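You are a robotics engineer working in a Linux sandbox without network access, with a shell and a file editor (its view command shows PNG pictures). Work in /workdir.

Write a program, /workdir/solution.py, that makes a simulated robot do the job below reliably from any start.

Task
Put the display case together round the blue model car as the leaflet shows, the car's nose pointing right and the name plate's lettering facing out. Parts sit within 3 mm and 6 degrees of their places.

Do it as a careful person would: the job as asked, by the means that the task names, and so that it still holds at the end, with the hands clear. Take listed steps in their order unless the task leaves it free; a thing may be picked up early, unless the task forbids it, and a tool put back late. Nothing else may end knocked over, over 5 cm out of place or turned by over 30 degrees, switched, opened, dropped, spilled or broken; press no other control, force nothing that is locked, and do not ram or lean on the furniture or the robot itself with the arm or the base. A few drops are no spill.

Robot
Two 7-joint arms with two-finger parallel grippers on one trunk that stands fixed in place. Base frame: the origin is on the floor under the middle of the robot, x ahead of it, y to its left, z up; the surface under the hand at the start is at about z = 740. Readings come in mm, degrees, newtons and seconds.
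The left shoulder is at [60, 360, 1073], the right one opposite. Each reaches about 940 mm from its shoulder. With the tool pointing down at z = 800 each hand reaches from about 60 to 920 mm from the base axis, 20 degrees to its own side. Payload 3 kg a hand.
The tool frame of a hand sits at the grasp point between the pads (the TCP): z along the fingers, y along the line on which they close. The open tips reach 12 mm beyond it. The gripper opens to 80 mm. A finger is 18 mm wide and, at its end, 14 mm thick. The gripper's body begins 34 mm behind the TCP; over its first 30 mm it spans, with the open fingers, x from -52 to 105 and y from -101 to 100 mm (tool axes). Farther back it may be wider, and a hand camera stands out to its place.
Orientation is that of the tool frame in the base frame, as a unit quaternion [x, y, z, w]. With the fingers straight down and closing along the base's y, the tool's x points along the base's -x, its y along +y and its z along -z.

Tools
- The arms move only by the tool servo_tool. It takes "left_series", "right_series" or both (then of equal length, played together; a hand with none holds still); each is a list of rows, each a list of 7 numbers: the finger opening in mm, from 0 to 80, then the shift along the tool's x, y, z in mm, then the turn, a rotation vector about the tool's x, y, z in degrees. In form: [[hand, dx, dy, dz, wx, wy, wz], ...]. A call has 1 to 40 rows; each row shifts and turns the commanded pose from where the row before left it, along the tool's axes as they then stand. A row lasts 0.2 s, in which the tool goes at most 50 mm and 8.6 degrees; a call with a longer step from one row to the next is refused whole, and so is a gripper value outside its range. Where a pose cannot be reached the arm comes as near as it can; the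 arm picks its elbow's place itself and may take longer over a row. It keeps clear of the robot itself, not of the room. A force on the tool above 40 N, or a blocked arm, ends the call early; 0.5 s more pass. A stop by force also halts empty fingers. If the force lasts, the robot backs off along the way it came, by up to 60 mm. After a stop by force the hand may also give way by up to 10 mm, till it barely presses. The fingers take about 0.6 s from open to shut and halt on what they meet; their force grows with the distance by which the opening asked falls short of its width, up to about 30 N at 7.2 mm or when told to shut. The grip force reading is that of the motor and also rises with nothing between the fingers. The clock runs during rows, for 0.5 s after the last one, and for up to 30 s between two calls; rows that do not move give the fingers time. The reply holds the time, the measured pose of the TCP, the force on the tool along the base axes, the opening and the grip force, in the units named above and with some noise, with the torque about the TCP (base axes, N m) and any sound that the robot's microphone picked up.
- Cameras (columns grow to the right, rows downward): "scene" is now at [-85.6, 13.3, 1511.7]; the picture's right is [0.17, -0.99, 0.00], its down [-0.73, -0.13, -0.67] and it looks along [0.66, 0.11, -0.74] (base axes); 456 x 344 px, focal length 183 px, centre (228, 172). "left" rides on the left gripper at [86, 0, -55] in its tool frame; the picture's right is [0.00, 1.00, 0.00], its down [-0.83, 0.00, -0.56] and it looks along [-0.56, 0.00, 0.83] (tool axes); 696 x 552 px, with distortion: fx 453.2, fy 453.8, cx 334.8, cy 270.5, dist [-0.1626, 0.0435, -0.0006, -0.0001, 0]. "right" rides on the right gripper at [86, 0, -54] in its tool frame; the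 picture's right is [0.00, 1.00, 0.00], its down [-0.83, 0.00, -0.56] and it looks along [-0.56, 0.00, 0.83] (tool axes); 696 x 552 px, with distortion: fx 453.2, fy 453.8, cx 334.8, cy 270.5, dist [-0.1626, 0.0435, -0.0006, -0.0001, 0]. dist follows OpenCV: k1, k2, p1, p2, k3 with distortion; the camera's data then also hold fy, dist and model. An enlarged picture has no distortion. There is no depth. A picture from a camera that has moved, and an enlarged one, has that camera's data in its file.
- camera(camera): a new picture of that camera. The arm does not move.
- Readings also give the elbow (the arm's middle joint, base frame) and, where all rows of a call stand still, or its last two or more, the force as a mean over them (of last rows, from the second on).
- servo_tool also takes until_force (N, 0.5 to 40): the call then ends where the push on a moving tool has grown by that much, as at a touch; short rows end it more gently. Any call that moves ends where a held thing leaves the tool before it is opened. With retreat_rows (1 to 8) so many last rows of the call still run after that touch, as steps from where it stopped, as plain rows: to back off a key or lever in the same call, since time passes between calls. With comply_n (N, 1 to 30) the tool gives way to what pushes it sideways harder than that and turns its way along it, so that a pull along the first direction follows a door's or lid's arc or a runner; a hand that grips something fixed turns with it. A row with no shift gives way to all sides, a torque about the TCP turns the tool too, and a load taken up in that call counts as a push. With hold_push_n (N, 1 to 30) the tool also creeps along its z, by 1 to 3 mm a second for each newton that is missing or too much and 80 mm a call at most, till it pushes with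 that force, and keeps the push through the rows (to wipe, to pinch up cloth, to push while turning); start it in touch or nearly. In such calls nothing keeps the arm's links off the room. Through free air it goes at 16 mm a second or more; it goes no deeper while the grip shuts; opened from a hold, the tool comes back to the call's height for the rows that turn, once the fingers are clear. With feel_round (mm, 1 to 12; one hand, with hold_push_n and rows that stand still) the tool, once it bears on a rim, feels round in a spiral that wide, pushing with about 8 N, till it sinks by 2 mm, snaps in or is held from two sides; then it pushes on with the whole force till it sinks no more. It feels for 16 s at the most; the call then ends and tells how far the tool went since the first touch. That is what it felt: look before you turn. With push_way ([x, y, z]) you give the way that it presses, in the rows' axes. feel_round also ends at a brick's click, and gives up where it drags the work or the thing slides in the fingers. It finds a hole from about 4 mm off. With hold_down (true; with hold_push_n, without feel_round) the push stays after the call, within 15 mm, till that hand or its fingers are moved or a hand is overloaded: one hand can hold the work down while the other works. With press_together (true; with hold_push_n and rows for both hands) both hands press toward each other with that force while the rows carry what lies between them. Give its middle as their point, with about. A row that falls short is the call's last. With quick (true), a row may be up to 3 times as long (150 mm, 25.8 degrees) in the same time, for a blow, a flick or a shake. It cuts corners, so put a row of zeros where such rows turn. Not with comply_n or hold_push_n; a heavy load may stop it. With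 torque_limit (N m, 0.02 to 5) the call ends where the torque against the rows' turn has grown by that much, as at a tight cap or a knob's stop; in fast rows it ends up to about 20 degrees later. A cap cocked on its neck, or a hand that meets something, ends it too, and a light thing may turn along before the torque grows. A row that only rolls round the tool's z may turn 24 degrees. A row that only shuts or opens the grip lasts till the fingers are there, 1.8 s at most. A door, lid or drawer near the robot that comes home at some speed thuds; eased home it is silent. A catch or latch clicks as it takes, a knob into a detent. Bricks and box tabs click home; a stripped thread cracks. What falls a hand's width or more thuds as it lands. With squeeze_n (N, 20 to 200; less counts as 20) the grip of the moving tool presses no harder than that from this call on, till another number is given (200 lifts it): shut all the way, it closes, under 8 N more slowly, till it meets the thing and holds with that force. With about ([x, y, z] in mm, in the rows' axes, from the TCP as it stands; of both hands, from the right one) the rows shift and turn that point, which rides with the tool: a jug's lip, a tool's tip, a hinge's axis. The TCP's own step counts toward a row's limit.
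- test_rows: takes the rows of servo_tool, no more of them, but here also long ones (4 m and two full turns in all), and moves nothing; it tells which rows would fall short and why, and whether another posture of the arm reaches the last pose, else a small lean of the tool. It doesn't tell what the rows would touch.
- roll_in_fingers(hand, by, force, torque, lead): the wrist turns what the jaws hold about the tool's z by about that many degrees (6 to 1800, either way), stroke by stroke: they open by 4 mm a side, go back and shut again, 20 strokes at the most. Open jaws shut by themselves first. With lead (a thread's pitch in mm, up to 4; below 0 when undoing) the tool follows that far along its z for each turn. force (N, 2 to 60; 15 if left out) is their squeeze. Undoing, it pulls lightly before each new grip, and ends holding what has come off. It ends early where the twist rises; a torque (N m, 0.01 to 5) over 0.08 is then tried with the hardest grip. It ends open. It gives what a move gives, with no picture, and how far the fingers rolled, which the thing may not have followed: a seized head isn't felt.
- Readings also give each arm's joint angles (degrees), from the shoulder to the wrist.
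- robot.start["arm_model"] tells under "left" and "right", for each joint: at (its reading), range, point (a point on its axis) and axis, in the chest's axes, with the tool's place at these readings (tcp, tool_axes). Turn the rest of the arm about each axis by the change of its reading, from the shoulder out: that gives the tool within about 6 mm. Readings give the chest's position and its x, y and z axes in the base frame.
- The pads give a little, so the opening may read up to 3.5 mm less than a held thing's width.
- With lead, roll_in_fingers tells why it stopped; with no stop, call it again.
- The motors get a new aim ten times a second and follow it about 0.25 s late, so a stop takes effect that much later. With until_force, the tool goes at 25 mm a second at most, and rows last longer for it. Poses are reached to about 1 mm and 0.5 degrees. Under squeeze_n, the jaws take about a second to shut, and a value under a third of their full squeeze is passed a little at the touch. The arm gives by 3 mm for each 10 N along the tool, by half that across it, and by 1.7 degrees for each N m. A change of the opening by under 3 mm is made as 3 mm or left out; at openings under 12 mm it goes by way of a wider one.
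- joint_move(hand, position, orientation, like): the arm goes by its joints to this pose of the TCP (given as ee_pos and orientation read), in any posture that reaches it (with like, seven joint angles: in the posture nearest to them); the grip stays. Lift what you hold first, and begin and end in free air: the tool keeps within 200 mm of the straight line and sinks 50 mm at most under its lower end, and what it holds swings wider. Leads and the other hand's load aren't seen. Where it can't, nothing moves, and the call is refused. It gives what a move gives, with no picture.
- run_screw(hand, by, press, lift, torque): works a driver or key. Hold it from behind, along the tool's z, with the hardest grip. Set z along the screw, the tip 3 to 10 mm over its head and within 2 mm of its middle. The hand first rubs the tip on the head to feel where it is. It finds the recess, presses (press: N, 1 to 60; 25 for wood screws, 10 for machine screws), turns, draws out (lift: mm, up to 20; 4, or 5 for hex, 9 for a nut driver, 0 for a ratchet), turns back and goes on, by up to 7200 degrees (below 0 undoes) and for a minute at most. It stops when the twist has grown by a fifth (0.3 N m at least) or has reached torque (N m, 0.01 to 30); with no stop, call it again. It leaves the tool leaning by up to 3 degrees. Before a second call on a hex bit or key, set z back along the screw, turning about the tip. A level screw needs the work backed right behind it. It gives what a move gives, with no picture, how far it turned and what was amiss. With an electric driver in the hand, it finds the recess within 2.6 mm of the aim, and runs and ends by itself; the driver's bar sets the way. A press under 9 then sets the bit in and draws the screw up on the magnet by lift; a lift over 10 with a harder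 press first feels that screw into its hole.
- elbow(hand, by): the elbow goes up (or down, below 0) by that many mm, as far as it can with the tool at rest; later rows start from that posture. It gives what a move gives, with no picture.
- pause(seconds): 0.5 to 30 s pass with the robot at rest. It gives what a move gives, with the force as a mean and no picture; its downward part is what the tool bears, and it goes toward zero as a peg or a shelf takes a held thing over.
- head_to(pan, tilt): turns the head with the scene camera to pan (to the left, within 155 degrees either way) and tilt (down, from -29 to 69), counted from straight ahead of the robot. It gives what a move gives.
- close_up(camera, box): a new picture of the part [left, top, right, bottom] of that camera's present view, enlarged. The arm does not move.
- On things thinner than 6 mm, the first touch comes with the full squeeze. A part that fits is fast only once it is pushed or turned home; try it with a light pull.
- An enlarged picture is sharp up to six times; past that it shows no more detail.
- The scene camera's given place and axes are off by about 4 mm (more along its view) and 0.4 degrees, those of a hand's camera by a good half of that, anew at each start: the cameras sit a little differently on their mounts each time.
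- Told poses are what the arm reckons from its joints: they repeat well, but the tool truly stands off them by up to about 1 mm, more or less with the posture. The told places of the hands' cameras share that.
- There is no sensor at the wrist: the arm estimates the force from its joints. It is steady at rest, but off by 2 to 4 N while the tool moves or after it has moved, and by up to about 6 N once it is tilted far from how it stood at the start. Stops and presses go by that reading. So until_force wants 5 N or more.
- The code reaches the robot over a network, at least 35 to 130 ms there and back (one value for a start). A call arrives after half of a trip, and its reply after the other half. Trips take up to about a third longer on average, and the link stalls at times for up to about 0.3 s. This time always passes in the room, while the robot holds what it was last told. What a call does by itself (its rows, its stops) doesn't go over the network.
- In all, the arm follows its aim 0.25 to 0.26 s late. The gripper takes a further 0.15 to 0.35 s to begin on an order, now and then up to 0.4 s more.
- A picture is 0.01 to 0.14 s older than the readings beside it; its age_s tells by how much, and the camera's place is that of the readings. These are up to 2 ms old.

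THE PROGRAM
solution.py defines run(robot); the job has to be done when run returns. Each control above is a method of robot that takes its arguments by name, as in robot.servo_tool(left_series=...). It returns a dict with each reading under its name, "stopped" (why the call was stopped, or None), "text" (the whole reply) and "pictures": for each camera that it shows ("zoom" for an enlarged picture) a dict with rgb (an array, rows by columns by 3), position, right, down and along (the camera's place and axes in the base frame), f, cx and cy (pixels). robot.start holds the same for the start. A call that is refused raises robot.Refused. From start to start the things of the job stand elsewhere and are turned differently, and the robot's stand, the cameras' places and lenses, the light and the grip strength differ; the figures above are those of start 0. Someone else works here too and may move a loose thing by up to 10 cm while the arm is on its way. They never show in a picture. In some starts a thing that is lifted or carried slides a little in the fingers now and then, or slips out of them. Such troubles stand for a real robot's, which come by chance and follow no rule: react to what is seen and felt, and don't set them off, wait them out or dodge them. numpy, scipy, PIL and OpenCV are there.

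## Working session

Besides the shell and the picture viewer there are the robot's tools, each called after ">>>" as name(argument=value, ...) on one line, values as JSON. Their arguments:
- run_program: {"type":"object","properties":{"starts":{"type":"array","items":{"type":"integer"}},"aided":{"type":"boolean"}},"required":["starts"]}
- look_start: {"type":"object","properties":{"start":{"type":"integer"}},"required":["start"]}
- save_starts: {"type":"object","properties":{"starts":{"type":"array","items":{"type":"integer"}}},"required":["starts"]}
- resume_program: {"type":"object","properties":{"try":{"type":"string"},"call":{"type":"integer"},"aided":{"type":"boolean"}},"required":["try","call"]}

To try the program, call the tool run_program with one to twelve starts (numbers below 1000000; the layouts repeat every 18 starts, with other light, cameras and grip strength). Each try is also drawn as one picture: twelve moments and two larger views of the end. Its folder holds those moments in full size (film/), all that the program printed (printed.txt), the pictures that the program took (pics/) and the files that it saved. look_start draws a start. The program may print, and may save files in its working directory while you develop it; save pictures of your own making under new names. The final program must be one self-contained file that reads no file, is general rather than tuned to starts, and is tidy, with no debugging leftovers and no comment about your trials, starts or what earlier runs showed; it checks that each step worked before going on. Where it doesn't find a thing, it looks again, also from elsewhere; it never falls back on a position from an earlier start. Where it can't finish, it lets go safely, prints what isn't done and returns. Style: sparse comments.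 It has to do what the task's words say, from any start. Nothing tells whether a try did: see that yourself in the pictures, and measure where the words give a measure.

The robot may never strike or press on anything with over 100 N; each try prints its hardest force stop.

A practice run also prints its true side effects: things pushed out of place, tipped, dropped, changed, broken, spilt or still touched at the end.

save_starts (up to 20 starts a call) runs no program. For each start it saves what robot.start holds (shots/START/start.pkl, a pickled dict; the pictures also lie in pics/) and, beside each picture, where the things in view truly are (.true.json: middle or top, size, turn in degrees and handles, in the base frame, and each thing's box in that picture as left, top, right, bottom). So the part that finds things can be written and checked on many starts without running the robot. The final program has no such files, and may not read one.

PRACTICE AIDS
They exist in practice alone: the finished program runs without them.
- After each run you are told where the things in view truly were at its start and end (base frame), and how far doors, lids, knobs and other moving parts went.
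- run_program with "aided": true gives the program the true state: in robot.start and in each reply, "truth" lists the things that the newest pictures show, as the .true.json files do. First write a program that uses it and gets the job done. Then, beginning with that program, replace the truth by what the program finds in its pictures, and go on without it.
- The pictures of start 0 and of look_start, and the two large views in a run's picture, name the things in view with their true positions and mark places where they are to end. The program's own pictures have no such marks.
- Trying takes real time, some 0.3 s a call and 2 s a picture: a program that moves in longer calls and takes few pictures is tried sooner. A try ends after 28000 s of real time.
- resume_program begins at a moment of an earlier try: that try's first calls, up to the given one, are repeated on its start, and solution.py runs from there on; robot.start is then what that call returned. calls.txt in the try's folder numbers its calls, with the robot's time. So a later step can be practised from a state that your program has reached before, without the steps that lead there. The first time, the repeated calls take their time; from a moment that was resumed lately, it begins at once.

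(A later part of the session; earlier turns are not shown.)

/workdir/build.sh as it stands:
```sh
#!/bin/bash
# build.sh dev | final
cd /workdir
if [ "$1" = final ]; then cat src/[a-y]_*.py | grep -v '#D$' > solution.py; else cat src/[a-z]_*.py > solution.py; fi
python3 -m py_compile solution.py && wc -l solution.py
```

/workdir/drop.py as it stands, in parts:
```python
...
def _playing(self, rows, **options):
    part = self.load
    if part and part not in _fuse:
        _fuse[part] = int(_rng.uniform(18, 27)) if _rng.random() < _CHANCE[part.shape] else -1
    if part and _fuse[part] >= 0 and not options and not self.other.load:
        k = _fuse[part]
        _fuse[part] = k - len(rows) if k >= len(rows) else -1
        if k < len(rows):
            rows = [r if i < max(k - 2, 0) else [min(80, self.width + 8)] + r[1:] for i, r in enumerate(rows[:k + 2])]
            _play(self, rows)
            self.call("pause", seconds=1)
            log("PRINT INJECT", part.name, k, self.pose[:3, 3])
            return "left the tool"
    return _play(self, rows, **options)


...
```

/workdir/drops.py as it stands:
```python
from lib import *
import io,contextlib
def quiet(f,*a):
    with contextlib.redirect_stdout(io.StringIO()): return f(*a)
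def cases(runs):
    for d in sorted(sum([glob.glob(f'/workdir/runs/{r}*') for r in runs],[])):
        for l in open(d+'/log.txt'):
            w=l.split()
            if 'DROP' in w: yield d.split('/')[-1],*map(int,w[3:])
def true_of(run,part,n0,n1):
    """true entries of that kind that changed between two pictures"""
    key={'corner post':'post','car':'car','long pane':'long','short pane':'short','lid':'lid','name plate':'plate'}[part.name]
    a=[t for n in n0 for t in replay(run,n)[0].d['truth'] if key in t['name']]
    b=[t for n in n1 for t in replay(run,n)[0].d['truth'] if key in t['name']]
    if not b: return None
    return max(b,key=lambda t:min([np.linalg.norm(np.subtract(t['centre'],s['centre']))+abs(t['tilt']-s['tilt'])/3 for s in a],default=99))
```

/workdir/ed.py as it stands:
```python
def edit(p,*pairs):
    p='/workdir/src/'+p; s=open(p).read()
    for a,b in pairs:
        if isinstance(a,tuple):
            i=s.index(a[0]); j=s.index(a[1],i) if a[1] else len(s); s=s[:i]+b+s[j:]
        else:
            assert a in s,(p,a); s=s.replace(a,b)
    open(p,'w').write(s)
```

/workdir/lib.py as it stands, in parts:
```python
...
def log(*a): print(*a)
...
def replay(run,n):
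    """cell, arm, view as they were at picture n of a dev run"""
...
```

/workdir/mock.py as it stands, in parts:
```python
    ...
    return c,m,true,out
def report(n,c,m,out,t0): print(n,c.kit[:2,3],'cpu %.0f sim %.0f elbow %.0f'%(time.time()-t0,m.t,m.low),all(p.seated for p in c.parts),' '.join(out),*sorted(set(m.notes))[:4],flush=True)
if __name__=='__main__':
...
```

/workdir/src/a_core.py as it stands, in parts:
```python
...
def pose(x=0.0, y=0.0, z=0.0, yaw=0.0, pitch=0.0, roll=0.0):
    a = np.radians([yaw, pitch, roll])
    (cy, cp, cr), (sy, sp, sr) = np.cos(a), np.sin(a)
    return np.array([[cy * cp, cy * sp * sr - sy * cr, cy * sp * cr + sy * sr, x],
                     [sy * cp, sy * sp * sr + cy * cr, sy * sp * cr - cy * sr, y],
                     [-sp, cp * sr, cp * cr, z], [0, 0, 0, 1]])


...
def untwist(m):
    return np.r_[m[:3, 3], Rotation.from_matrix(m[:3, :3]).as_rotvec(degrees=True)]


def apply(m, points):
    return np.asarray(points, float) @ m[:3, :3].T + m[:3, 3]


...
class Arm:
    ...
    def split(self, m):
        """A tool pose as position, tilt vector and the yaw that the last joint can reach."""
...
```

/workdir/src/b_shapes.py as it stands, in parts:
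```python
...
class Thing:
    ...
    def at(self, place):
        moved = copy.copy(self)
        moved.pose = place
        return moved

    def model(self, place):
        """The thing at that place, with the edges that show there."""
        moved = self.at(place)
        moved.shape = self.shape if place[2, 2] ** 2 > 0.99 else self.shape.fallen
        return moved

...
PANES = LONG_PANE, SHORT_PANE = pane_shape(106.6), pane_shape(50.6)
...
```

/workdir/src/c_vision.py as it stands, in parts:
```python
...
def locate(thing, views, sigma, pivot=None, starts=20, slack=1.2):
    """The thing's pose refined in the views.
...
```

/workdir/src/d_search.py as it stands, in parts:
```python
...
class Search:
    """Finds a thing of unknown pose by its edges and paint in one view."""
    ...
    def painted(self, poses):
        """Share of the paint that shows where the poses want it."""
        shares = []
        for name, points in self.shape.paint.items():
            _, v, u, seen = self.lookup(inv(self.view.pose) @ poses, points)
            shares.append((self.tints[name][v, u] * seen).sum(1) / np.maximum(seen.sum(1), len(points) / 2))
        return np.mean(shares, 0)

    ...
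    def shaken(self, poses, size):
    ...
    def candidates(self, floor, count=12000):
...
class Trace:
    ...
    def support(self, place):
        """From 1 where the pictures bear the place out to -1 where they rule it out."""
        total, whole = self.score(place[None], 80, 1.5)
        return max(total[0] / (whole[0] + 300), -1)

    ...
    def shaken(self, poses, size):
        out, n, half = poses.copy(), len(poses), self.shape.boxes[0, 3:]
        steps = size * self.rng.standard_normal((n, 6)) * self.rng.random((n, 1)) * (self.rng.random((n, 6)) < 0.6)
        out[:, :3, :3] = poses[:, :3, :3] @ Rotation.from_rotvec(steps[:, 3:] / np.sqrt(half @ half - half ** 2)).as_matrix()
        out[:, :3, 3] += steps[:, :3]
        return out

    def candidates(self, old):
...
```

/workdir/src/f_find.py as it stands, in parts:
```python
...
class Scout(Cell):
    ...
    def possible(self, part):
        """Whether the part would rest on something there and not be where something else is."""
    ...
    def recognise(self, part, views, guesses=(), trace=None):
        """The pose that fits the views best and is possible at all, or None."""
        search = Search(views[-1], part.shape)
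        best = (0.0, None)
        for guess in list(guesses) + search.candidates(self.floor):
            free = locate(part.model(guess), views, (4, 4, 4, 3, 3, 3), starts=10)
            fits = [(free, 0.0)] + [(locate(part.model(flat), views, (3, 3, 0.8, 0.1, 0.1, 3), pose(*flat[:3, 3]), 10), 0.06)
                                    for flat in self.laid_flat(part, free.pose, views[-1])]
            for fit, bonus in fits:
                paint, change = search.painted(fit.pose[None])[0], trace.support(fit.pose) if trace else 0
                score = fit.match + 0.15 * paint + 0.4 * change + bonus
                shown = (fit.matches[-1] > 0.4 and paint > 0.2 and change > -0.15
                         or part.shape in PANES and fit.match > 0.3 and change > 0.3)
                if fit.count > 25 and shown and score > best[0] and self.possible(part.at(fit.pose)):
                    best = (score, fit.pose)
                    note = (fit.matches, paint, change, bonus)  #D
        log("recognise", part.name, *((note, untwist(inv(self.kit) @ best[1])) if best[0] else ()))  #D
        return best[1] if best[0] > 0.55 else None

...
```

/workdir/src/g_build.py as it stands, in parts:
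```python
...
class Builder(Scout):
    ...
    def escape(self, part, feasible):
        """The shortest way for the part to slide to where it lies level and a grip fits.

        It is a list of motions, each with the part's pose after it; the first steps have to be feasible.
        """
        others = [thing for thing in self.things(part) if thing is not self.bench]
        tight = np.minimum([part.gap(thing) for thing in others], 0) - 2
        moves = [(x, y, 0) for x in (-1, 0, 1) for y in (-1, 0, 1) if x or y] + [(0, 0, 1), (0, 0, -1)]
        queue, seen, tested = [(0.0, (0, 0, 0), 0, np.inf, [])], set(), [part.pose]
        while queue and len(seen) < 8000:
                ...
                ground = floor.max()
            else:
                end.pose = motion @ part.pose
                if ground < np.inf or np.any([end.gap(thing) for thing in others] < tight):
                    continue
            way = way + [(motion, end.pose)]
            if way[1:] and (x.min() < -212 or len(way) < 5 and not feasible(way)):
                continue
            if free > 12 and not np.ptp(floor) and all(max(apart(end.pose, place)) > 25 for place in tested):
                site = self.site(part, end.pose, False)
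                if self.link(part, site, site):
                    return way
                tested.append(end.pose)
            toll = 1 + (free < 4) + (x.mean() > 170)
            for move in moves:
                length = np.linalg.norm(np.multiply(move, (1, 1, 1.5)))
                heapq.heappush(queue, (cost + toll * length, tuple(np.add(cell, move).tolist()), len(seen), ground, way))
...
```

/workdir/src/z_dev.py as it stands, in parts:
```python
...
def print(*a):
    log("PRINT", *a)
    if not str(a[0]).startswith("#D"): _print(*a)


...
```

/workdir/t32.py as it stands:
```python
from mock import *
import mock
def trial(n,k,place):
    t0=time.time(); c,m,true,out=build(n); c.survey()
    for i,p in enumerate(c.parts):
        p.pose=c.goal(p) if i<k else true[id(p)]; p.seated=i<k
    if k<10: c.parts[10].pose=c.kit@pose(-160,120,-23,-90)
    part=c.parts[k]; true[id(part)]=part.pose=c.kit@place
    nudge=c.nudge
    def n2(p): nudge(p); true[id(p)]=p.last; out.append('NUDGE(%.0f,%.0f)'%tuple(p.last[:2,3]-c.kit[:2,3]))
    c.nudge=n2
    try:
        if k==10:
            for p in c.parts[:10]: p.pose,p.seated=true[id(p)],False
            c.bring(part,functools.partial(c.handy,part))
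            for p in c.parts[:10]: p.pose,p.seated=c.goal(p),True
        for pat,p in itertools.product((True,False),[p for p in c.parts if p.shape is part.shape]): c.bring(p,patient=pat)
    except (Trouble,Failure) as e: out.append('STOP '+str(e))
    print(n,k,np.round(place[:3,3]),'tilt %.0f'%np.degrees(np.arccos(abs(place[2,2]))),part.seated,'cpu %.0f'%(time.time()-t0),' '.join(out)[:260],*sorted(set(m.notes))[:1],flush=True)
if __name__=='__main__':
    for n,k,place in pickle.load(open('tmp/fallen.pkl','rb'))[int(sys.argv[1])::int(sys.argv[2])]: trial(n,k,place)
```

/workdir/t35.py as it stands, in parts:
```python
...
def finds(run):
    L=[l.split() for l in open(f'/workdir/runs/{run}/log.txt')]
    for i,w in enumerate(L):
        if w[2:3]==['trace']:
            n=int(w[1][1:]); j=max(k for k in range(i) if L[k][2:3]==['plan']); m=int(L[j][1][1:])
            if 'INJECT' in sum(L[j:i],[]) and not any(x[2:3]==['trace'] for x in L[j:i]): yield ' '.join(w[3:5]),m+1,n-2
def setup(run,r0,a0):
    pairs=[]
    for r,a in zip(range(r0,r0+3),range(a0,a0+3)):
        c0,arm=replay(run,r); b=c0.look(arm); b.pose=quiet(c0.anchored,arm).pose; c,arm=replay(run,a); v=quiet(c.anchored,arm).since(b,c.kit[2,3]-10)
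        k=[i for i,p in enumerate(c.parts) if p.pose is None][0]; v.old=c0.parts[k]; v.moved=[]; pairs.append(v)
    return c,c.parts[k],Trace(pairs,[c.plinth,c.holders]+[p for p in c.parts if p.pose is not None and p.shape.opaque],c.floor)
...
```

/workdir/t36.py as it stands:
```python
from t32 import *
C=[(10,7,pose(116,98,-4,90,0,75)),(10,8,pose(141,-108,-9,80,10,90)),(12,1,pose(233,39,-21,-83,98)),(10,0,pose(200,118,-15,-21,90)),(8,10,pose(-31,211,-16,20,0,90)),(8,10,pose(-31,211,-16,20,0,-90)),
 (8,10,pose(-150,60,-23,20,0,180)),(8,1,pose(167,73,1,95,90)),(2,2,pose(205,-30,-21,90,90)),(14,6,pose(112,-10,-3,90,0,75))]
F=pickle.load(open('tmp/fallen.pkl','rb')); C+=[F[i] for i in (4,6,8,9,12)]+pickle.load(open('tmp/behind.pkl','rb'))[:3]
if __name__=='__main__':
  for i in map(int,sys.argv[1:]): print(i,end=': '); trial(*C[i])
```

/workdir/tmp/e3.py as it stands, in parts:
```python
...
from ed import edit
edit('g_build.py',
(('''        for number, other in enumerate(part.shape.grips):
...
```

View /workdir/tmp/m.png

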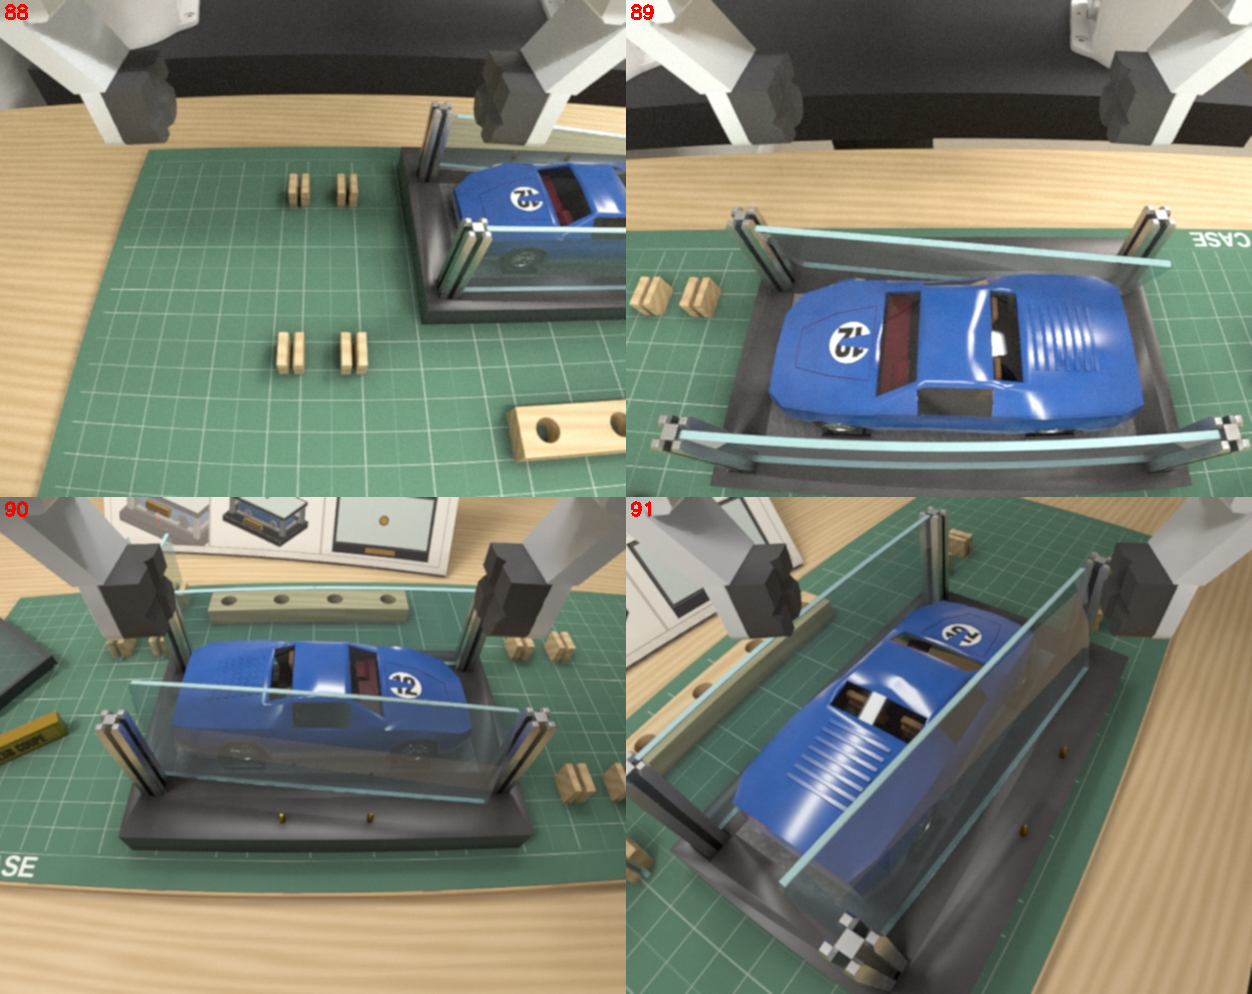

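```bash
cd /workdir && cat t35.py; grep -n " anchor" runs/035_start7/log.txt | awk '$2>=446 && $2<=521' | cut -c1-60
```

```text
# offline: replay finds of a run: trace support at the accepted pose and at the best guesses
from drops import *
import re
def finds(run):
    L=[l.split() for l in open(f'/workdir/runs/{run}/log.txt')]
    for i,w in enumerate(L):
        if w[2:3]==['trace']:
            n=int(w[1][1:]); j=max(k for k in range(i) if L[k][2:3]==['plan']); m=int(L[j][1][1:])
            if 'INJECT' in sum(L[j:i],[]) and not any(x[2:3]==['trace'] for x in L[j:i]): yield ' '.join(w[3:5]),m+1,n-2
def setup(run,r0,a0):
    pairs=[]
    for r,a in zip(range(r0,r0+3),range(a0,a0+3)):
        c0,arm=replay(run,r); b=c0.look(arm); b.pose=quiet(c0.anchored,arm).pose; c,arm=replay(run,a); v=quiet(c.anchored,arm).since(b,c.kit[2,3]-10)
        k=[i for i,p in enumerate(c.parts) if p.pose is None][0]; v.old=c0.parts[k]; v.moved=[]; pairs.append(v)
    return c,c.parts[k],Trace(pairs,[c.plinth,c.holders]+[p for p in c.parts if p.pose is not None and p.shape.opaque],c.floor)
if __name__=='__main__':
  for run in sys.argv[1:]:
    for name,r0,a0 in finds(run):
        c,part,tr=setup(run,r0,a0)
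        print(run[4:],part.name,a0,*['%s %.2f'%((inv(c.kit)@g)[:3,3].round().astype(int),tr.support(g)) for g in tr.guesses[:2]],'phantom %.2f'%tr.support(c.kit@pose(101,-294,-20,roll=90)),flush=True)
174: 446 #80 anchor right 243 0.62 [0.33 0.99 0.28 0.07 0.15
177: 452 #81 anchor right 707 0.62 [ 0.67 0.96 0.07 0.19 -0.
178: 456 #82 anchor right 377 0.72 [-1.05 -0.52 -0.53 0.08 -
179: 463 #83 anchor right 404 0.67 [-1.66 2.01 -0.57 0.13 0.
180: 470 #84 anchor right 131 0.77 [-0.45 -0.66 0.22 0.04 -0
186: 486 #86 anchor right 714 0.58 [ 0.38 0.97 0.4 0.16 -0.1
187: 490 #87 anchor right 377 0.64 [-0.96 -0.34 -0.56 0.05 -
188: 497 #88 anchor right 404 0.67 [-1.74 2.17 -0.73 0.16 0.
192: 505 #89 anchor right 606 0.59 [-1.55 2.49 -0.35 0.25 0.
194: 516 #90 anchor left 518 0.67 [ 0.31 0.12 -0.94 -0.01 -0
196: 521 #91 anchor left 551 0.52 [-0.23 -0.67 -1.39 0.12 -0
```

```bash
cd /workdir && cat > tmp/a.py <<'E'
from t35 import *
run='035_start7'
c,part,tr=setup(run,81,86)
V=[]
for n in (89,90,91):
    c2,arm=replay(run,n); V.append(quiet(c2.anchored,arm))
true=c.kit@pose(-36,4,32.4,84,0,17)
for g in tr.guesses: print('guess',untwist(inv(c.kit)@g),tr.support(g))
print('true',untwist(inv(c.kit)@true),tr.support(true))
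for vs in (V[:1],V[:2],V[1:]):
    f=locate(part.model(true),tr.views+vs,(4,4,4,3,3,3),starts=10); print(f.matches,f.match,untwist(inv(c.kit)@f.pose),c.possible(part.at(f.pose)),tr.support(f.pose))
    S=Search(vs[-1],part.shape); print('  paint',S.painted(f.pose[None]),[untwist(inv(c.kit)@g).round() for g in S.candidates(c.floor)][:3])
E
python tmp/a.py
```

```text
guess [-38.11  -2.14  39.38 -16.8   27.73 -89.76] 0.6972693044807069
guess [-37.13   9.9   39.94 -24.58  22.23 -96.65] 0.6925752655907442
guess [-41.58 -11.9   44.13  24.58  19.91  82.5 ] 0.6218191078280763
guess [-49.73  -6.19  47.36  78.91 -94.62 -56.9 ] 0.5091887388182741
true [-36.     4.    32.4   13.83  12.45  83.34] 0.6825989079722988
[0.6  0.75 0.82 0.59] 0.6540269619116129 [-35.57   4.3   34.29  13.55  12.24  83.43] True 0.6436806814462259
  paint [0.75] [array([ 65.,  -2.,  36.,   0.,  -0., -90.]), array([ 64.,  13.,  34.,   0.,  -0., -90.]), array([100.,  -1.,   1.,  69.,  69.,  69.])]
[0.61 0.76 0.86 0.62 0.78] 0.6982756596235473 [-37.     4.36  34.35  13.56  12.19  83.41] True 0.677229413019093
  paint [1.] [array([182.,  18., -30.,  66., -66., -72.]), array([245.,  58., -31.,  70.,  69.,  67.]), array([232., -29., -25.,  74.,  76.,  71.])]
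[0.63 0.75 0.84 0.8  0.77] 0.7420998189580577 [-37.04   4.21  34.93  13.62  12.13  83.43] True 0.6685649740067238
  paint [0.92] [array([ 196., -164.,  -20.,   77.,   78.,   72.]), array([ 176., -185.,   11.,    7.,   -1.,   98.]), array([ 169., -176.,   15.,    2.,    5.,  -84.])]
```

```bash
cd /workdir && cat > tmp/e1.py <<'E'
from ed import edit
edit('f_find.py',('''        for guess in list(guesses) + search.candidates(self.floor):
''','''        near = search.shaken(np.repeat(guesses[:1], 16, 0), 12) if trace and guesses else []
        for guess in [*guesses, *near, *search.candidates(self.floor)]:
'''))
edit('g_build.py',('''            if free > 12 and not np.ptp(floor) and all(''','''            if (free > 12 and not np.ptp(floor) or ground == np.inf) and all('''),
('to where it lies level and a grip fits','to where a grip fits'))
E
python tmp/e1.py; cat > t38.py <<'E'
# offline: replay trace + confirm for the pane finds of runs, against the truth
from t35 import *
import lib
for run in sys.argv[1:]:
    L=[l.split() for l in open(f'/workdir/runs/{run}/log.txt')]
    for name,r0,a0 in finds(run):
        if 'pane' not in name and not os.environ.get('ALL'): continue
        try: c,part,tr=setup(run,r0,a0)
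        except Exception as e: print(run,name,'skip',e); continue
        end=min([int(w[1][1:]) for w in L if w[2:3]==['FOUND'] and int(w[1][1:])>a0]+[a0+6]); V=[]; gs=[tr.guesses[0]]; out=[]; t0=time.time()
        for n in range(a0+3,end+1):
            c2,arm=replay(run,n); V.append(quiet(c2.anchored,arm))
            p=quiet(c.recognise,part,(tr.views if part.shape in PANES else [])+V[-2:],gs,tr)
            if p is None: out.append('None'); continue
            gs=[p]; key=part.name.replace('corner ','').replace('name ','').split()[0]
            T=[t for t in c2.d['truth'] or [] if key in t['name']]
            out.append('%.0f'%min([np.linalg.norm(t['centre']-p[:3,3]) for t in T]+[999]))
        print(run,name,a0,(inv(c.kit)@gs[0])[:3,3].round(),'err',*out,'cpu %.0f'%(time.time()-t0),flush=True)
E
(python t38.py 035_start7 035_start3 035_start13 > tmp/o1.txt 2>&1 &) ; timeout 560 python t38.py 034_start8 034_start10 034_start12 $(ls runs | grep ^033); cat tmp/o1.txt
```

```text
034_start8 long pane 259 [  36. -195.   21.] err 2 1 1 cpu 22
034_start8 short pane skip 0-dimensional array given. Array must be at least two-dimensional
034_start8 short pane skip 0-dimensional array given. Array must be at least two-dimensional
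034_start10 long pane 117 [  33. -174.   12.] err 1 1 cpu 9
034_start10 long pane 137 [  33. -215.   12.] err 1 1 cpu 11
034_start10 short pane 157 [116.  98.  -4.] err 1 1 cpu 9
035_start7 long pane 86 [-13.  15.   2.] err 13 38 40 cpu 18
035_start3 long pane 63 [103. -45.  -6.] err 1 1 cpu 10
035_start3 long pane 73 [-117.  -22.  -22.] err 1 1 cpu 10
035_start13 long pane 58 [105. -55.  -8.] err 1 1 cpu 11
```

```bash
cd /workdir && cat > tmp/a.py <<'E'
from t35 import *
run='035_start7'
c,part,tr=setup(run,81,86)
V=[]
for n in (89,90,91):
    c2,arm=replay(run,n); V.append(quiet(c2.anchored,arm))
true=c.kit@pose(-37,4,34.4,84,0,17)
def err(p): return min(np.abs(apply(p@t,part.shape.corners)-apply(true,part.shape.corners)).max() for t in part.shape.turns)
print([round(err(g)) for g in tr.guesses])
for sig,st in (((4,4,4,3,3,3),10),((8,8,8,10,5,5),10),((8,8,8,10,5,5),60),((6,6,6,12,3,3),60)):
  for vs in (tr.views+V[:1],tr.views+V[:2],V[:2],tr.views):
    t0=time.time(); R=[]
    for g in tr.guesses:
        f=locate(part.model(g),vs,sig,starts=st); f2=locate(part.model(f.pose),vs,(4,4,4,3,3,3),starts=10); R.append('%.0f>%.0f(%.2f)'%(err(f.pose),err(f2.pose),f2.match))
    print(sig,st,len(vs),*R,'%.1f'%(time.time()-t0))
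E
python tmp/a.py
```

```text
[20, 15, 17, 40]
(4, 4, 4, 3, 3, 3) 10 4 20>21(0.45) 6>2(0.64) 21>24(0.43) 37>36(0.30) 0.3
(4, 4, 4, 3, 3, 3) 10 5 20>21(0.31) 18>19(0.48) 19>20(0.44) 42>39(0.31) 0.4
(4, 4, 4, 3, 3, 3) 10 2 20>18(0.41) 16>17(0.60) 21>22(0.57) 41>41(0.39) 0.2
(4, 4, 4, 3, 3, 3) 10 3 15>13(0.54) 8>1(0.68) 16>17(0.46) 41>36(0.43) 0.2
(8, 8, 8, 10, 5, 5) 10 4 21>20(0.49) 2>2(0.65) 20>20(0.49) 21>22(0.40) 0.3
(8, 8, 8, 10, 5, 5) 10 5 8>0(0.70) 19>19(0.47) 8>0(0.70) 46>47(0.36) 0.4
(8, 8, 8, 10, 5, 5) 10 2 1>1(0.71) 15>20(0.53) 17>11(0.67) 40>40(0.40) 0.2
(8, 8, 8, 10, 5, 5) 10 3 11>6(0.58) 1>1(0.69) 14>14(0.58) 35>35(0.35) 0.2
(8, 8, 8, 10, 5, 5) 60 4 2>2(0.66) 2>2(0.65) 14>14(0.62) 44>44(0.36) 0.5
(8, 8, 8, 10, 5, 5) 60 5 0>0(0.70) 0>0(0.70) 12>8(0.64) 46>45(0.37) 0.6
(8, 8, 8, 10, 5, 5) 60 2 6>1(0.71) 1>1(0.71) 11>8(0.66) 53>53(0.42) 0.3
(8, 8, 8, 10, 5, 5) 60 3 1>1(0.70) 1>1(0.69) 13>13(0.60) 34>34(0.46) 0.4
(6, 6, 6, 12, 3, 3) 60 4 2>2(0.65) 2>2(0.65) 15>14(0.63) 43>43(0.35) 0.5
(6, 6, 6, 12, 3, 3) 60 5 0>0(0.70) 0>0(0.70) 12>8(0.63) 44>44(0.37) 0.6
(6, 6, 6, 12, 3, 3) 60 2 6>1(0.71) 1>1(0.71) 17>11(0.67) 40>40(0.40) 0.3
(6, 6, 6, 12, 3, 3) 60 3 2>2(0.70) 1>1(0.69) 14>13(0.61) 35>35(0.39) 0.4
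```

```bash
cd /workdir && cat > tmp/e1.py <<'E'
from ed import edit
edit('f_find.py',('''        near = search.shaken(np.repeat(guesses[:1], 16, 0), 12) if trace and guesses else []
''','''        near = [locate(part.model(guess), views, (8, 8, 8, 10, 5, 5), starts=60).pose for guess in guesses]
'''))
E
python tmp/e1.py; (python t38.py 035_start7 035_start3 035_start13 > tmp/o1.txt 2>&1 &) ; ALL=1 timeout 560 python t38.py 034_start10 034_start12 2>&1 | grep -v skip; cat tmp/o1.txt; python t36.py 0 1 9 | cut -c1-260
```

```text
034_start10 corner post 21 [158.  90.  21.] err 1 1 cpu 3
034_start10 corner post 39 [118.  40.   4.] err 1 1 cpu 4
034_start10 corner post 59 [158. -60.  21.] err 1 1 cpu 4
034_start10 corner post 79 [158. -10.  21.] err 2 1 cpu 4
034_start10 car 45448.05 99 [  33. -302.    2.] err 1 2 cpu 4
034_start10 long pane 117 [  33. -174.   12.] err 1 1 cpu 5
034_start10 long pane 137 [  33. -215.   12.] err 1 1 cpu 3
034_start10 short pane 157 [116.  98.  -4.] err 1 1 cpu 3
034_start10 lid 111415.69 246 [ 58. 266.   2.] err 3 2 cpu 1
034_start10 name plate 264 [-64. 205. -13.] err 3 3 cpu 3
034_start12 corner post 14 [158.  90.  21.] err 1 1 cpu 3
034_start12 corner post 32 [235.  39. -17.] err None None cpu 3
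034_start12 corner post 42 [157. -60.  21.] err 0 0 cpu 3
034_start12 corner post 60 [157. -10.  21.] err None 2 1 1 cpu 5
035_start7 long pane 86 [-37.   4.  35.] err 2 2 3 cpu 7
035_start3 long pane 63 [103. -45.  -6.] err 0 1 cpu 5
035_start3 long pane 73 [-117.  -22.  -22.] err 1 1 cpu 5
035_start13 long pane 58 [105. -55.  -8.] err 1 1 cpu 6
035_start13 long pane 68 [-129.    5.  -23.] err 1 1 cpu 4
035_start13 short pane 104 [  -6. -184.   -8.] err 0 1 cpu 5
0: 10 7 [116.  98.  -4.] tilt 75 True cpu 6 pane:L0 NUDGE(116,134) pane:L-90/15(c4.0 w68) HANDOVER c1.7
1: 10 8 [ 141. -108.   -9.] tilt 90 True cpu 2 pane:R80/15(c5.7 w68) HANDOVER c0.7
9: 14 6 [112. -10.  -3.] tilt 75 True cpu 6 NUDGE(112,-70) pane:R90/25(c7.7 w68) HANDOVER c0.0
```

```bash
cd /workdir; sed -i 's/^_CHANCE = .*/_CHANCE = {POST: 0.4, CAR: 0.5, LONG_PANE: 0.8, SHORT_PANE: 0.8, LID: 0.5, PLATE: 0.5}/; s/uniform(18, 27)/uniform(9, 19)/' drop.py; ./build.sh dev; cat drop.py >> solution.py
```

```text
1941 solution.py
```

>>> run_program(starts=[1,4,5,9,11,15], aided=true)

```text
start 1: the program ran to its end; ended at 1619 s after 1050 calls; force stops 0; side effects: none; picture: runs/040_start1/film.png
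truly, at the start (base frame, mm): slotted corner post middle [615.0, 205.0, 793.0], turned -90.0 degrees; slotted corner post middle [615.0, 155.0, 793.0], turned -90.0 degrees; slotted corner post middle [615.0, 105.0, 793.0], turned -90.0 degrees; slotted corner post middle [615.0, 55.0, 793.0], turned -90.0 degrees; blue model car middle [534.0, -262.0, 769.0], turned -133.0 degrees; long clear pane middle [490.0, -60.0, 784.0], turned 0.0 degrees; long clear pane middle [490.0, -100.0, 784.0], turned 0.0 degrees; short clear pane middle [602.0, 300.0, 784.0], turned 0.0 degrees; short clear pane middle [602.0, 260.0, 784.0], turned 0.0 degrees; clear case lid middle [569.0, 452.0, 766.0], turned 110.0 degrees; name plate middle [500.0, 285.0, 759.0], turned -2.0 degrees; case plinth middle [457.0, 115.0, 765.0], turned -90.0 degrees; display case project board middle [510.0, 105.0, 754.0], turned -90.0 degrees
truly, at the end (base frame, mm): slotted corner post middle [521.0, 225.0, 797.0], turned 0.0 degrees; slotted corner post middle [413.0, 225.0, 797.0], turned 0.0 degrees; slotted corner post middle [413.0, 5.0, 797.0], turned -90.0 degrees; slotted corner post middle [522.0, 5.0, 797.0], turned -90.0 degrees; blue model car middle [468.0, 116.0, 796.0], turned -90.0 degrees; long clear pane middle [487.0, 33.0, 796.0], turned 65.0 degrees; long clear pane middle [413.0, 115.0, 806.0], turned 90.0 degrees; short clear pane middle [467.0, 225.0, 806.0], turned 0.0 degrees; short clear pane middle [474.0, 24.0, 796.0], turned 35.0 degrees; clear case lid middle [468.0, 115.0, 849.0], turned 90.0 degrees; name plate middle [389.0, 115.0, 781.0], turned -90.0 degrees; folded blue t-shirt middle [610.0, 803.0, 771.0], turned -89.0 degrees; folded blue t-shirt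 middle [613.0, 807.0, 750.0], turned -91.0 degrees
the corner post slipped from the fingers
the car slipped from the fingers
the long pane slipped from the fingers
the plinth has moved
the long pane slipped from the fingers
the plinth has moved
the long pane did not go home
the grip on the long pane failed
the grip on the long pane failed
FAILURE no way to take hold of the long pane
the short pane slipped from the fingers
the short pane slipped from the fingers
FAILURE no way to take hold of the short pane
the lid slipped from the fingers
the plinth has moved
the plinth has moved
the lid did not go home
the plinth has moved
Not done: long pane, short pane

start 4: the program ran to its end; ended at 1712 s after 1103 calls; force stops 1, the hardest at 51 N; side effects: none; picture: runs/040_start4/film.png
truly, at the start (base frame, mm): slotted corner post middle [765.0, 55.0, 793.0], turned -90.0 degrees; slotted corner post middle [765.0, 5.0, 793.0], turned -90.0 degrees; slotted corner post middle [765.0, -45.0, 793.0], turned -90.0 degrees; slotted corner post middle [765.0, -95.0, 793.0], turned -90.0 degrees; blue model car middle [648.0, -385.0, 769.0], turned -86.0 degrees; long clear pane middle [640.0, -210.0, 784.0], turned 0.0 degrees; long clear pane middle [640.0, -250.0, 784.0], turned 0.0 degrees; short clear pane middle [752.0, 150.0, 784.0], turned 0.0 degrees; short clear pane middle [752.0, 110.0, 784.0], turned 0.0 degrees; clear case lid middle [572.0, 316.0, 764.0], turned 165.0 degrees; name plate middle [553.0, 143.0, 759.0], turned -19.0 degrees; case plinth middle [607.0, -35.0, 765.0], turned -90.0 degrees; display case project board middle [660.0, -45.0, 754.0], turned -90.0 degrees
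truly, at the end (base frame, mm): slotted corner post middle [671.0, 75.0, 797.0], turned 0.0 degrees; slotted corner post middle [563.0, -145.0, 797.0], turned -91.0 degrees; slotted corner post middle [671.0, -145.0, 797.0], turned -90.0 degrees; blue model car middle [616.0, -34.0, 796.0], turned -90.0 degrees; long clear pane middle [636.0, -119.0, 796.0], turned 53.0 degrees; long clear pane middle [563.0, -35.0, 806.0], turned 90.0 degrees; short clear pane middle [752.0, 150.0, 784.0], turned 0.0 degrees; short clear pane middle [751.0, 110.0, 784.0], turned 0.0 degrees; clear case lid middle [572.0, 316.0, 764.0], turned 165.0 degrees; name plate middle [548.0, 165.0, 759.0], turned -90.0 degrees
the name plate slipped from the fingers
the corner post slipped from the fingers
the corner post slipped from the fingers
the long pane slipped from the fingers
the long pane slipped from the fingers
the long pane slipped from the fingers
the grip on the long pane failed
the grip on the long pane failed
FAILURE no way to take hold of the long pane
the long pane slipped from the fingers
the short pane did not go home
the short pane did not go home
the short pane did not go home
the short pane did not go home
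the short pane did not go home
the short pane did not go home
FAILURE the short pane could not be brought to its place
Stopped: the short pane could not be brought to its place
Not done: long pane, short pane, short pane, lid, name plate

start 5: the program ran to its end; ended at 991 s after 685 calls; force stops 0; side effects: none; picture: runs/040_start5/film.png
truly, at the start (base frame, mm): slotted corner post middle [815.0, 205.0, 793.0], turned -90.0 degrees; slotted corner post middle [815.0, 155.0, 793.0], turned -90.0 degrees; slotted corner post middle [815.0, 105.0, 793.0], turned -90.0 degrees; slotted corner post middle [815.0, 55.0, 793.0], turned -90.0 degrees; blue model car middle [724.0, -248.0, 769.0], turned 126.0 degrees; long clear pane middle [690.0, -60.0, 784.0], turned 0.0 degrees; long clear pane middle [690.0, -100.0, 784.0], turned 0.0 degrees; short clear pane middle [802.0, 300.0, 784.0], turned 0.0 degrees; short clear pane middle [802.0, 260.0, 784.0], turned 0.0 degrees; clear case lid middle [641.0, 467.0, 766.0], turned 103.0 degrees; name plate middle [640.0, 283.0, 759.0], turned 0.0 degrees; case plinth middle [657.0, 115.0, 765.0], turned -90.0 degrees; display case project board middle [710.0, 105.0, 754.0], turned -90.0 degrees
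truly, at the end (base frame, mm): slotted corner post middle [721.0, 225.0, 797.0], turned 1.0 degrees; slotted corner post middle [613.0, 225.0, 797.0], turned -90.0 degrees; slotted corner post middle [613.0, 5.0, 797.0], turned -90.0 degrees; slotted corner post middle [721.0, 5.0, 797.0], turned -90.0 degrees; blue model car middle [667.0, 114.0, 796.0], turned -90.0 degrees; long clear pane middle [721.0, 115.0, 806.0], turned -90.0 degrees; long clear pane middle [613.0, 115.0, 806.0], turned 90.0 degrees; short clear pane middle [667.0, 225.0, 806.0], turned 0.0 degrees; short clear pane middle [667.0, 5.0, 806.0], turned 0.0 degrees; clear case lid middle [668.0, 115.0, 849.0], turned 90.0 degrees; name plate middle [589.0, 115.0, 781.0], turned -90.0 degrees
the corner post slipped from the fingers
the corner post did not go home
the car slipped from the fingers
the long pane slipped from the fingers
the short pane slipped from the fingers
the short pane slipped from the fingers
The display case is complete.

start 9: the program ran to its end; ended at 1372 s after 858 calls; force stops 1, the hardest at 172 N; side effects: none; picture: runs/040_start9/film.png
truly, at the start (base frame, mm): slotted corner post middle [615.0, 105.0, 793.0], turned -90.0 degrees; slotted corner post middle [615.0, 55.0, 793.0], turned -90.0 degrees; slotted corner post middle [615.0, 5.0, 793.0], turned -90.0 degrees; slotted corner post middle [615.0, -45.0, 793.0], turned -90.0 degrees; blue model car middle [462.0, -364.0, 769.0], turned 114.0 degrees; long clear pane middle [490.0, -160.0, 784.0], turned 0.0 degrees; long clear pane middle [490.0, -200.0, 784.0], turned 0.0 degrees; short clear pane middle [602.0, 200.0, 784.0], turned 0.0 degrees; short clear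 pane middle [602.0, 160.0, 784.0], turned 0.0 degrees; clear case lid middle [460.0, 349.0, 764.0], turned 5.0 degrees; name plate middle [393.0, 193.0, 759.0], turned -142.0 degrees; display case leaflet middle [816.0, 142.0, 873.0], turned -83.0 degrees; case plinth middle [457.0, 15.0, 765.0], turned -90.0 degrees; display case project board middle [510.0, 5.0, 754.0], turned -90.0 degrees
truly, at the end (base frame, mm): slotted corner post middle [521.0, 125.0, 797.0], turned 0.0 degrees; slotted corner post middle [413.0, 125.0, 797.0], turned 0.0 degrees; slotted corner post middle [413.0, -95.0, 797.0], turned 180.0 degrees; slotted corner post middle [521.0, -95.0, 797.0], turned -90.0 degrees; blue model car middle [468.0, 16.0, 796.0], turned -90.0 degrees; long clear pane middle [521.0, 15.0, 806.0], turned 90.0 degrees; long clear pane middle [413.0, 15.0, 806.0], turned 90.0 degrees; short clear pane middle [467.0, 125.0, 806.0], turned 0.0 degrees; short clear pane middle [467.0, -95.0, 806.0], turned 0.0 degrees; clear case lid middle [468.0, 15.0, 849.0], turned 90.0 degrees; name plate middle [389.0, 15.0, 781.0], turned -90.0 degrees; folded blue t-shirt middle [610.0, 703.0, 771.0], turned -89.0 degrees; folded blue t-shirt middle [613.0, 707.0, 750.0], turned -91.0 degrees
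the name plate slipped from the fingers
the corner post slipped from the fingers
the corner post slipped from the fingers
the corner post slipped from the fingers
the car slipped from the fingers
the long pane did not go home
the long pane did not go home
the short pane slipped from the fingers
the short pane slipped from the fingers
the lid slipped from the fingers
The display case is complete.

start 11: the program ran to its end; ended at 1146 s after 815 calls; force stops 0; side effects: case car was dropped, not set down; case pane was dropped, not set down; case lid was dropped, not set down; case pane was dropped, not set down; picture: runs/040_start11/film.png
truly, at the start (base frame, mm): slotted corner post middle [715.0, 205.0, 793.0], turned -90.0 degrees; slotted corner post middle [715.0, 155.0, 793.0], turned -90.0 degrees; slotted corner post middle [715.0, 105.0, 793.0], turned -90.0 degrees; slotted corner post middle [715.0, 55.0, 793.0], turned -90.0 degrees; blue model car middle [586.0, -253.0, 774.0], turned 156.0 degrees; long clear pane middle [590.0, -60.0, 784.0], turned 0.0 degrees; long clear pane middle [590.0, -100.0, 784.0], turned 0.0 degrees; short clear pane middle [702.0, 300.0, 784.0], turned 0.0 degrees; short clear pane middle [702.0, 260.0, 784.0], turned 0.0 degrees; clear case lid middle [587.0, 452.0, 766.0], turned -129.0 degrees; name plate middle [567.0, 279.0, 759.0], turned 167.0 degrees; case plinth middle [557.0, 115.0, 765.0], turned -90.0 degrees; display case leaflet middle [920.0, 54.0, 873.0], turned -89.0 degrees; display case project board middle [610.0, 105.0, 754.0], turned -90.0 degrees
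truly, at the end (base frame, mm): slotted corner post middle [621.0, 225.0, 797.0], turned 0.0 degrees; slotted corner post middle [513.0, 225.0, 797.0], turned -1.0 degrees; slotted corner post middle [513.0, 5.0, 797.0], turned -90.0 degrees; slotted corner post middle [621.0, 5.0, 797.0], turned 0.0 degrees; blue model car middle [568.0, 114.0, 796.0], turned -90.0 degrees; long clear pane middle [621.0, 115.0, 806.0], turned -90.0 degrees; long clear pane middle [513.0, 114.0, 806.0], turned 90.0 degrees; short clear pane middle [567.0, 225.0, 806.0], turned 0.0 degrees; short clear pane middle [567.0, 4.0, 806.0], turned 0.0 degrees; clear case lid middle [567.0, 115.0, 849.0], turned -90.0 degrees; name plate middle [489.0, 115.0, 781.0], turned -90.0 degrees
the corner post slipped from the fingers
the car is not where it was
the car slipped from the fingers
the long pane slipped from the fingers
the long pane slipped from the fingers
the short pane slipped from the fingers
the lid slipped from the fingers
the lid slipped from the fingers
the name plate slipped from the fingers
the name plate did not go home
The display case is complete.

start 15: the program ran to its end; ended at 1198 s after 799 calls; force stops 0; side effects: case lid was dropped, not set down; case car was dropped, not set down; case pane was dropped, not set down; picture: runs/040_start15/film.png
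truly, at the start (base frame, mm): slotted corner post middle [815.0, 155.0, 793.0], turned -90.0 degrees; slotted corner post middle [815.0, 105.0, 793.0], turned -90.0 degrees; slotted corner post middle [815.0, 55.0, 793.0], turned -90.0 degrees; slotted corner post middle [815.0, 5.0, 793.0], turned -90.0 degrees; blue model car middle [690.0, -235.0, 774.0], turned 0.0 degrees; long clear pane middle [690.0, -110.0, 784.0], turned 0.0 degrees; long clear pane middle [690.0, -150.0, 784.0], turned 0.0 degrees; short clear pane middle [802.0, 250.0, 784.0], turned 0.0 degrees; short clear pane middle [802.0, 210.0, 784.0], turned 0.0 degrees; clear case lid middle [639.0, 336.0, 766.0], turned 3.0 degrees; name plate middle [581.0, 231.0, 759.0], turned -6.0 degrees; case plinth middle [657.0, 65.0, 765.0], turned -90.0 degrees; display case project board middle [710.0, 55.0, 754.0], turned -90.0 degrees
truly, at the end (base frame, mm): slotted corner post middle [721.0, 175.0, 797.0], turned -90.0 degrees; slotted corner post middle [613.0, 175.0, 797.0], turned -90.0 degrees; slotted corner post middle [613.0, -45.0, 797.0], turned -90.0 degrees; slotted corner post middle [721.0, -45.0, 797.0], turned -90.0 degrees; blue model car middle [668.0, 65.0, 796.0], turned -90.0 degrees; long clear pane middle [721.0, 65.0, 806.0], turned -90.0 degrees; long clear pane middle [699.0, -150.0, 784.0], turned -180.0 degrees; short clear pane middle [667.0, 175.0, 806.0], turned 0.0 degrees; short clear pane middle [905.0, 22.0, 752.0], turned -88.0 degrees; clear case lid middle [667.0, 65.0, 849.0], turned 90.0 degrees; name plate middle [589.0, 65.0, 781.0], turned -90.0 degrees
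the corner post slipped from the fingers
the car slipped from the fingers
the long pane slipped from the fingers
the long pane slipped from the fingers
the grip on the long pane failed
the long pane slipped from the fingers
the long pane did not go home
no clear way for the left hand
no clear way for the left hand
no clear way for the left hand
no clear way for the left hand
no clear way for the left hand
no clear way for the left hand
FAILURE the long pane could not be brought to its place
the short pane slipped from the fingers
FAILURE no way to take hold of the short pane
the lid slipped from the fingers
the lid slipped from the fingers
Not done: long pane, short pane
```

```bash
cd /workdir; grep -n -B8 -A5 "passed its limit" runs/040_start9/log.txt | cut -c1-330; grep -n -B4 -A3 "passed its limit" runs/040_start4/log.txt | cut -c1-330
```

```text
170- 450 #80 anchor right 445 0.77 [ 0.71 0.1 -0.32 -0.04 -0.07 0.02] [0.11 0.09 0.24]
171- 450 #80 trace corner post 0.86 [ 3.57 -145.26 -8.77 -105.08 56.39 -110.49]
172- 458 #81 anchor right 376 0.78 [-0.43 -0.66 -0.61 -0.05 -0.03 -0.04] [0.18 0.15 0.17]
173- 458 #81 recognise corner post ([0.55] 0.84 0.83 0.06) [ 4.14 -147.16 -14.72 -61.86 79.76 -79.75]
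174- 466 #82 anchor right 248 0.78 [ 1.72 -2.58 -0.45 0.04 -0.11 -0.02] [0.18 0.09 0.27]
175- 466 #82 recognise corner post ([0.55 0.47] 0.84 0.83 0.06) [ 4.08 -147.09 -15. -61.93 79.68 -79.67]
176- 466 #82 FOUND corner post [ 4. -147. -15.] tilt 90 true 90 err [-0. 0.1 -0.4]
177- 466 #82 nudge corner post right [ 442.96 -135.27 778.45 -15. -0. -0. 60. ] [ 480.46 -139.82 778.45 -14.49 -3.88 -0. 75. ]
178: 489 #82 !! servo_tool right stopped in row 11 (right hand): the force on the tool passed its limit at 172 N (the readings are from after the stop); the commanded pose is now the measured one [] [ 452.6 -141.2 779.9] [ 72.5 27.2 -36. 142. 7.9 22.2 -43.6]
179- 489 #82 nudged [ 9.05 26.26 -2.97 -1.08 -0.23 0.04] [-0.6 3.2 4.8]
180- 493 #82 follow right 4 -91.92 7.80 2 [ 79.2 18.9 -44.4 143.8 -0.1 28.4 -38.9]
181- 494 #82 !! joint_move right None [] [ 452. -141.2 829.7] [ 58. 14.6 -25.4 143.4 -14.6 29.3 -28.6]
182- 496 #83 anchor right 584 0.76 [-0.3 -1.31 -0.41 -0.08 -0.05 -0.01] [0.15 0.19 0.28]
183- 501 #84 anchor right 636 0.72 [ 0.77 -2.71 -0.81 -0.11 -0.14 0.06] [0.3 0.12 0.38]
494-1350 #245 pick long pane right 53 [0.58] [-0.49 -0.69 0.09 0.07 0.24 -0.28]
495-1351 #246 pick long pane right 109 [0.58 0.63] [-0.07 -0.03 0.17 0.17 -0.14 -0.06]
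496-1355 #246 touch [-0.53 -0.91 1.39 0.2 -0.08 0.04]
497-1358 #246 grip 65.40 [-0.4 -0.16 1.88 0.09 -0.08 0.04]
498:1358 #246 !! servo_tool right stopped in row 2 (right hand): the force on the tool passed its limit at 51 N (the readings are from after the stop); the commanded pose is now the measured one [] [ 657.65 -273.45 772.63] [ 13. 37.3 -4.9 114.1 18.5 28.5 -5.5]
499-1358 #246 PRINT the long pane slipped from the fingers
500-1362 #247 anchor right 455 0.67 [-1.13 0.18 -0.78 0.05 -0.37 -0.24] [0.34 0.12 0.37]
501-1365 #248 anchor right 351 0.66 [-0.02 0.51 -0.3 -0.05 -0.66 -0.07] [0.31 0.17 0.42]
```

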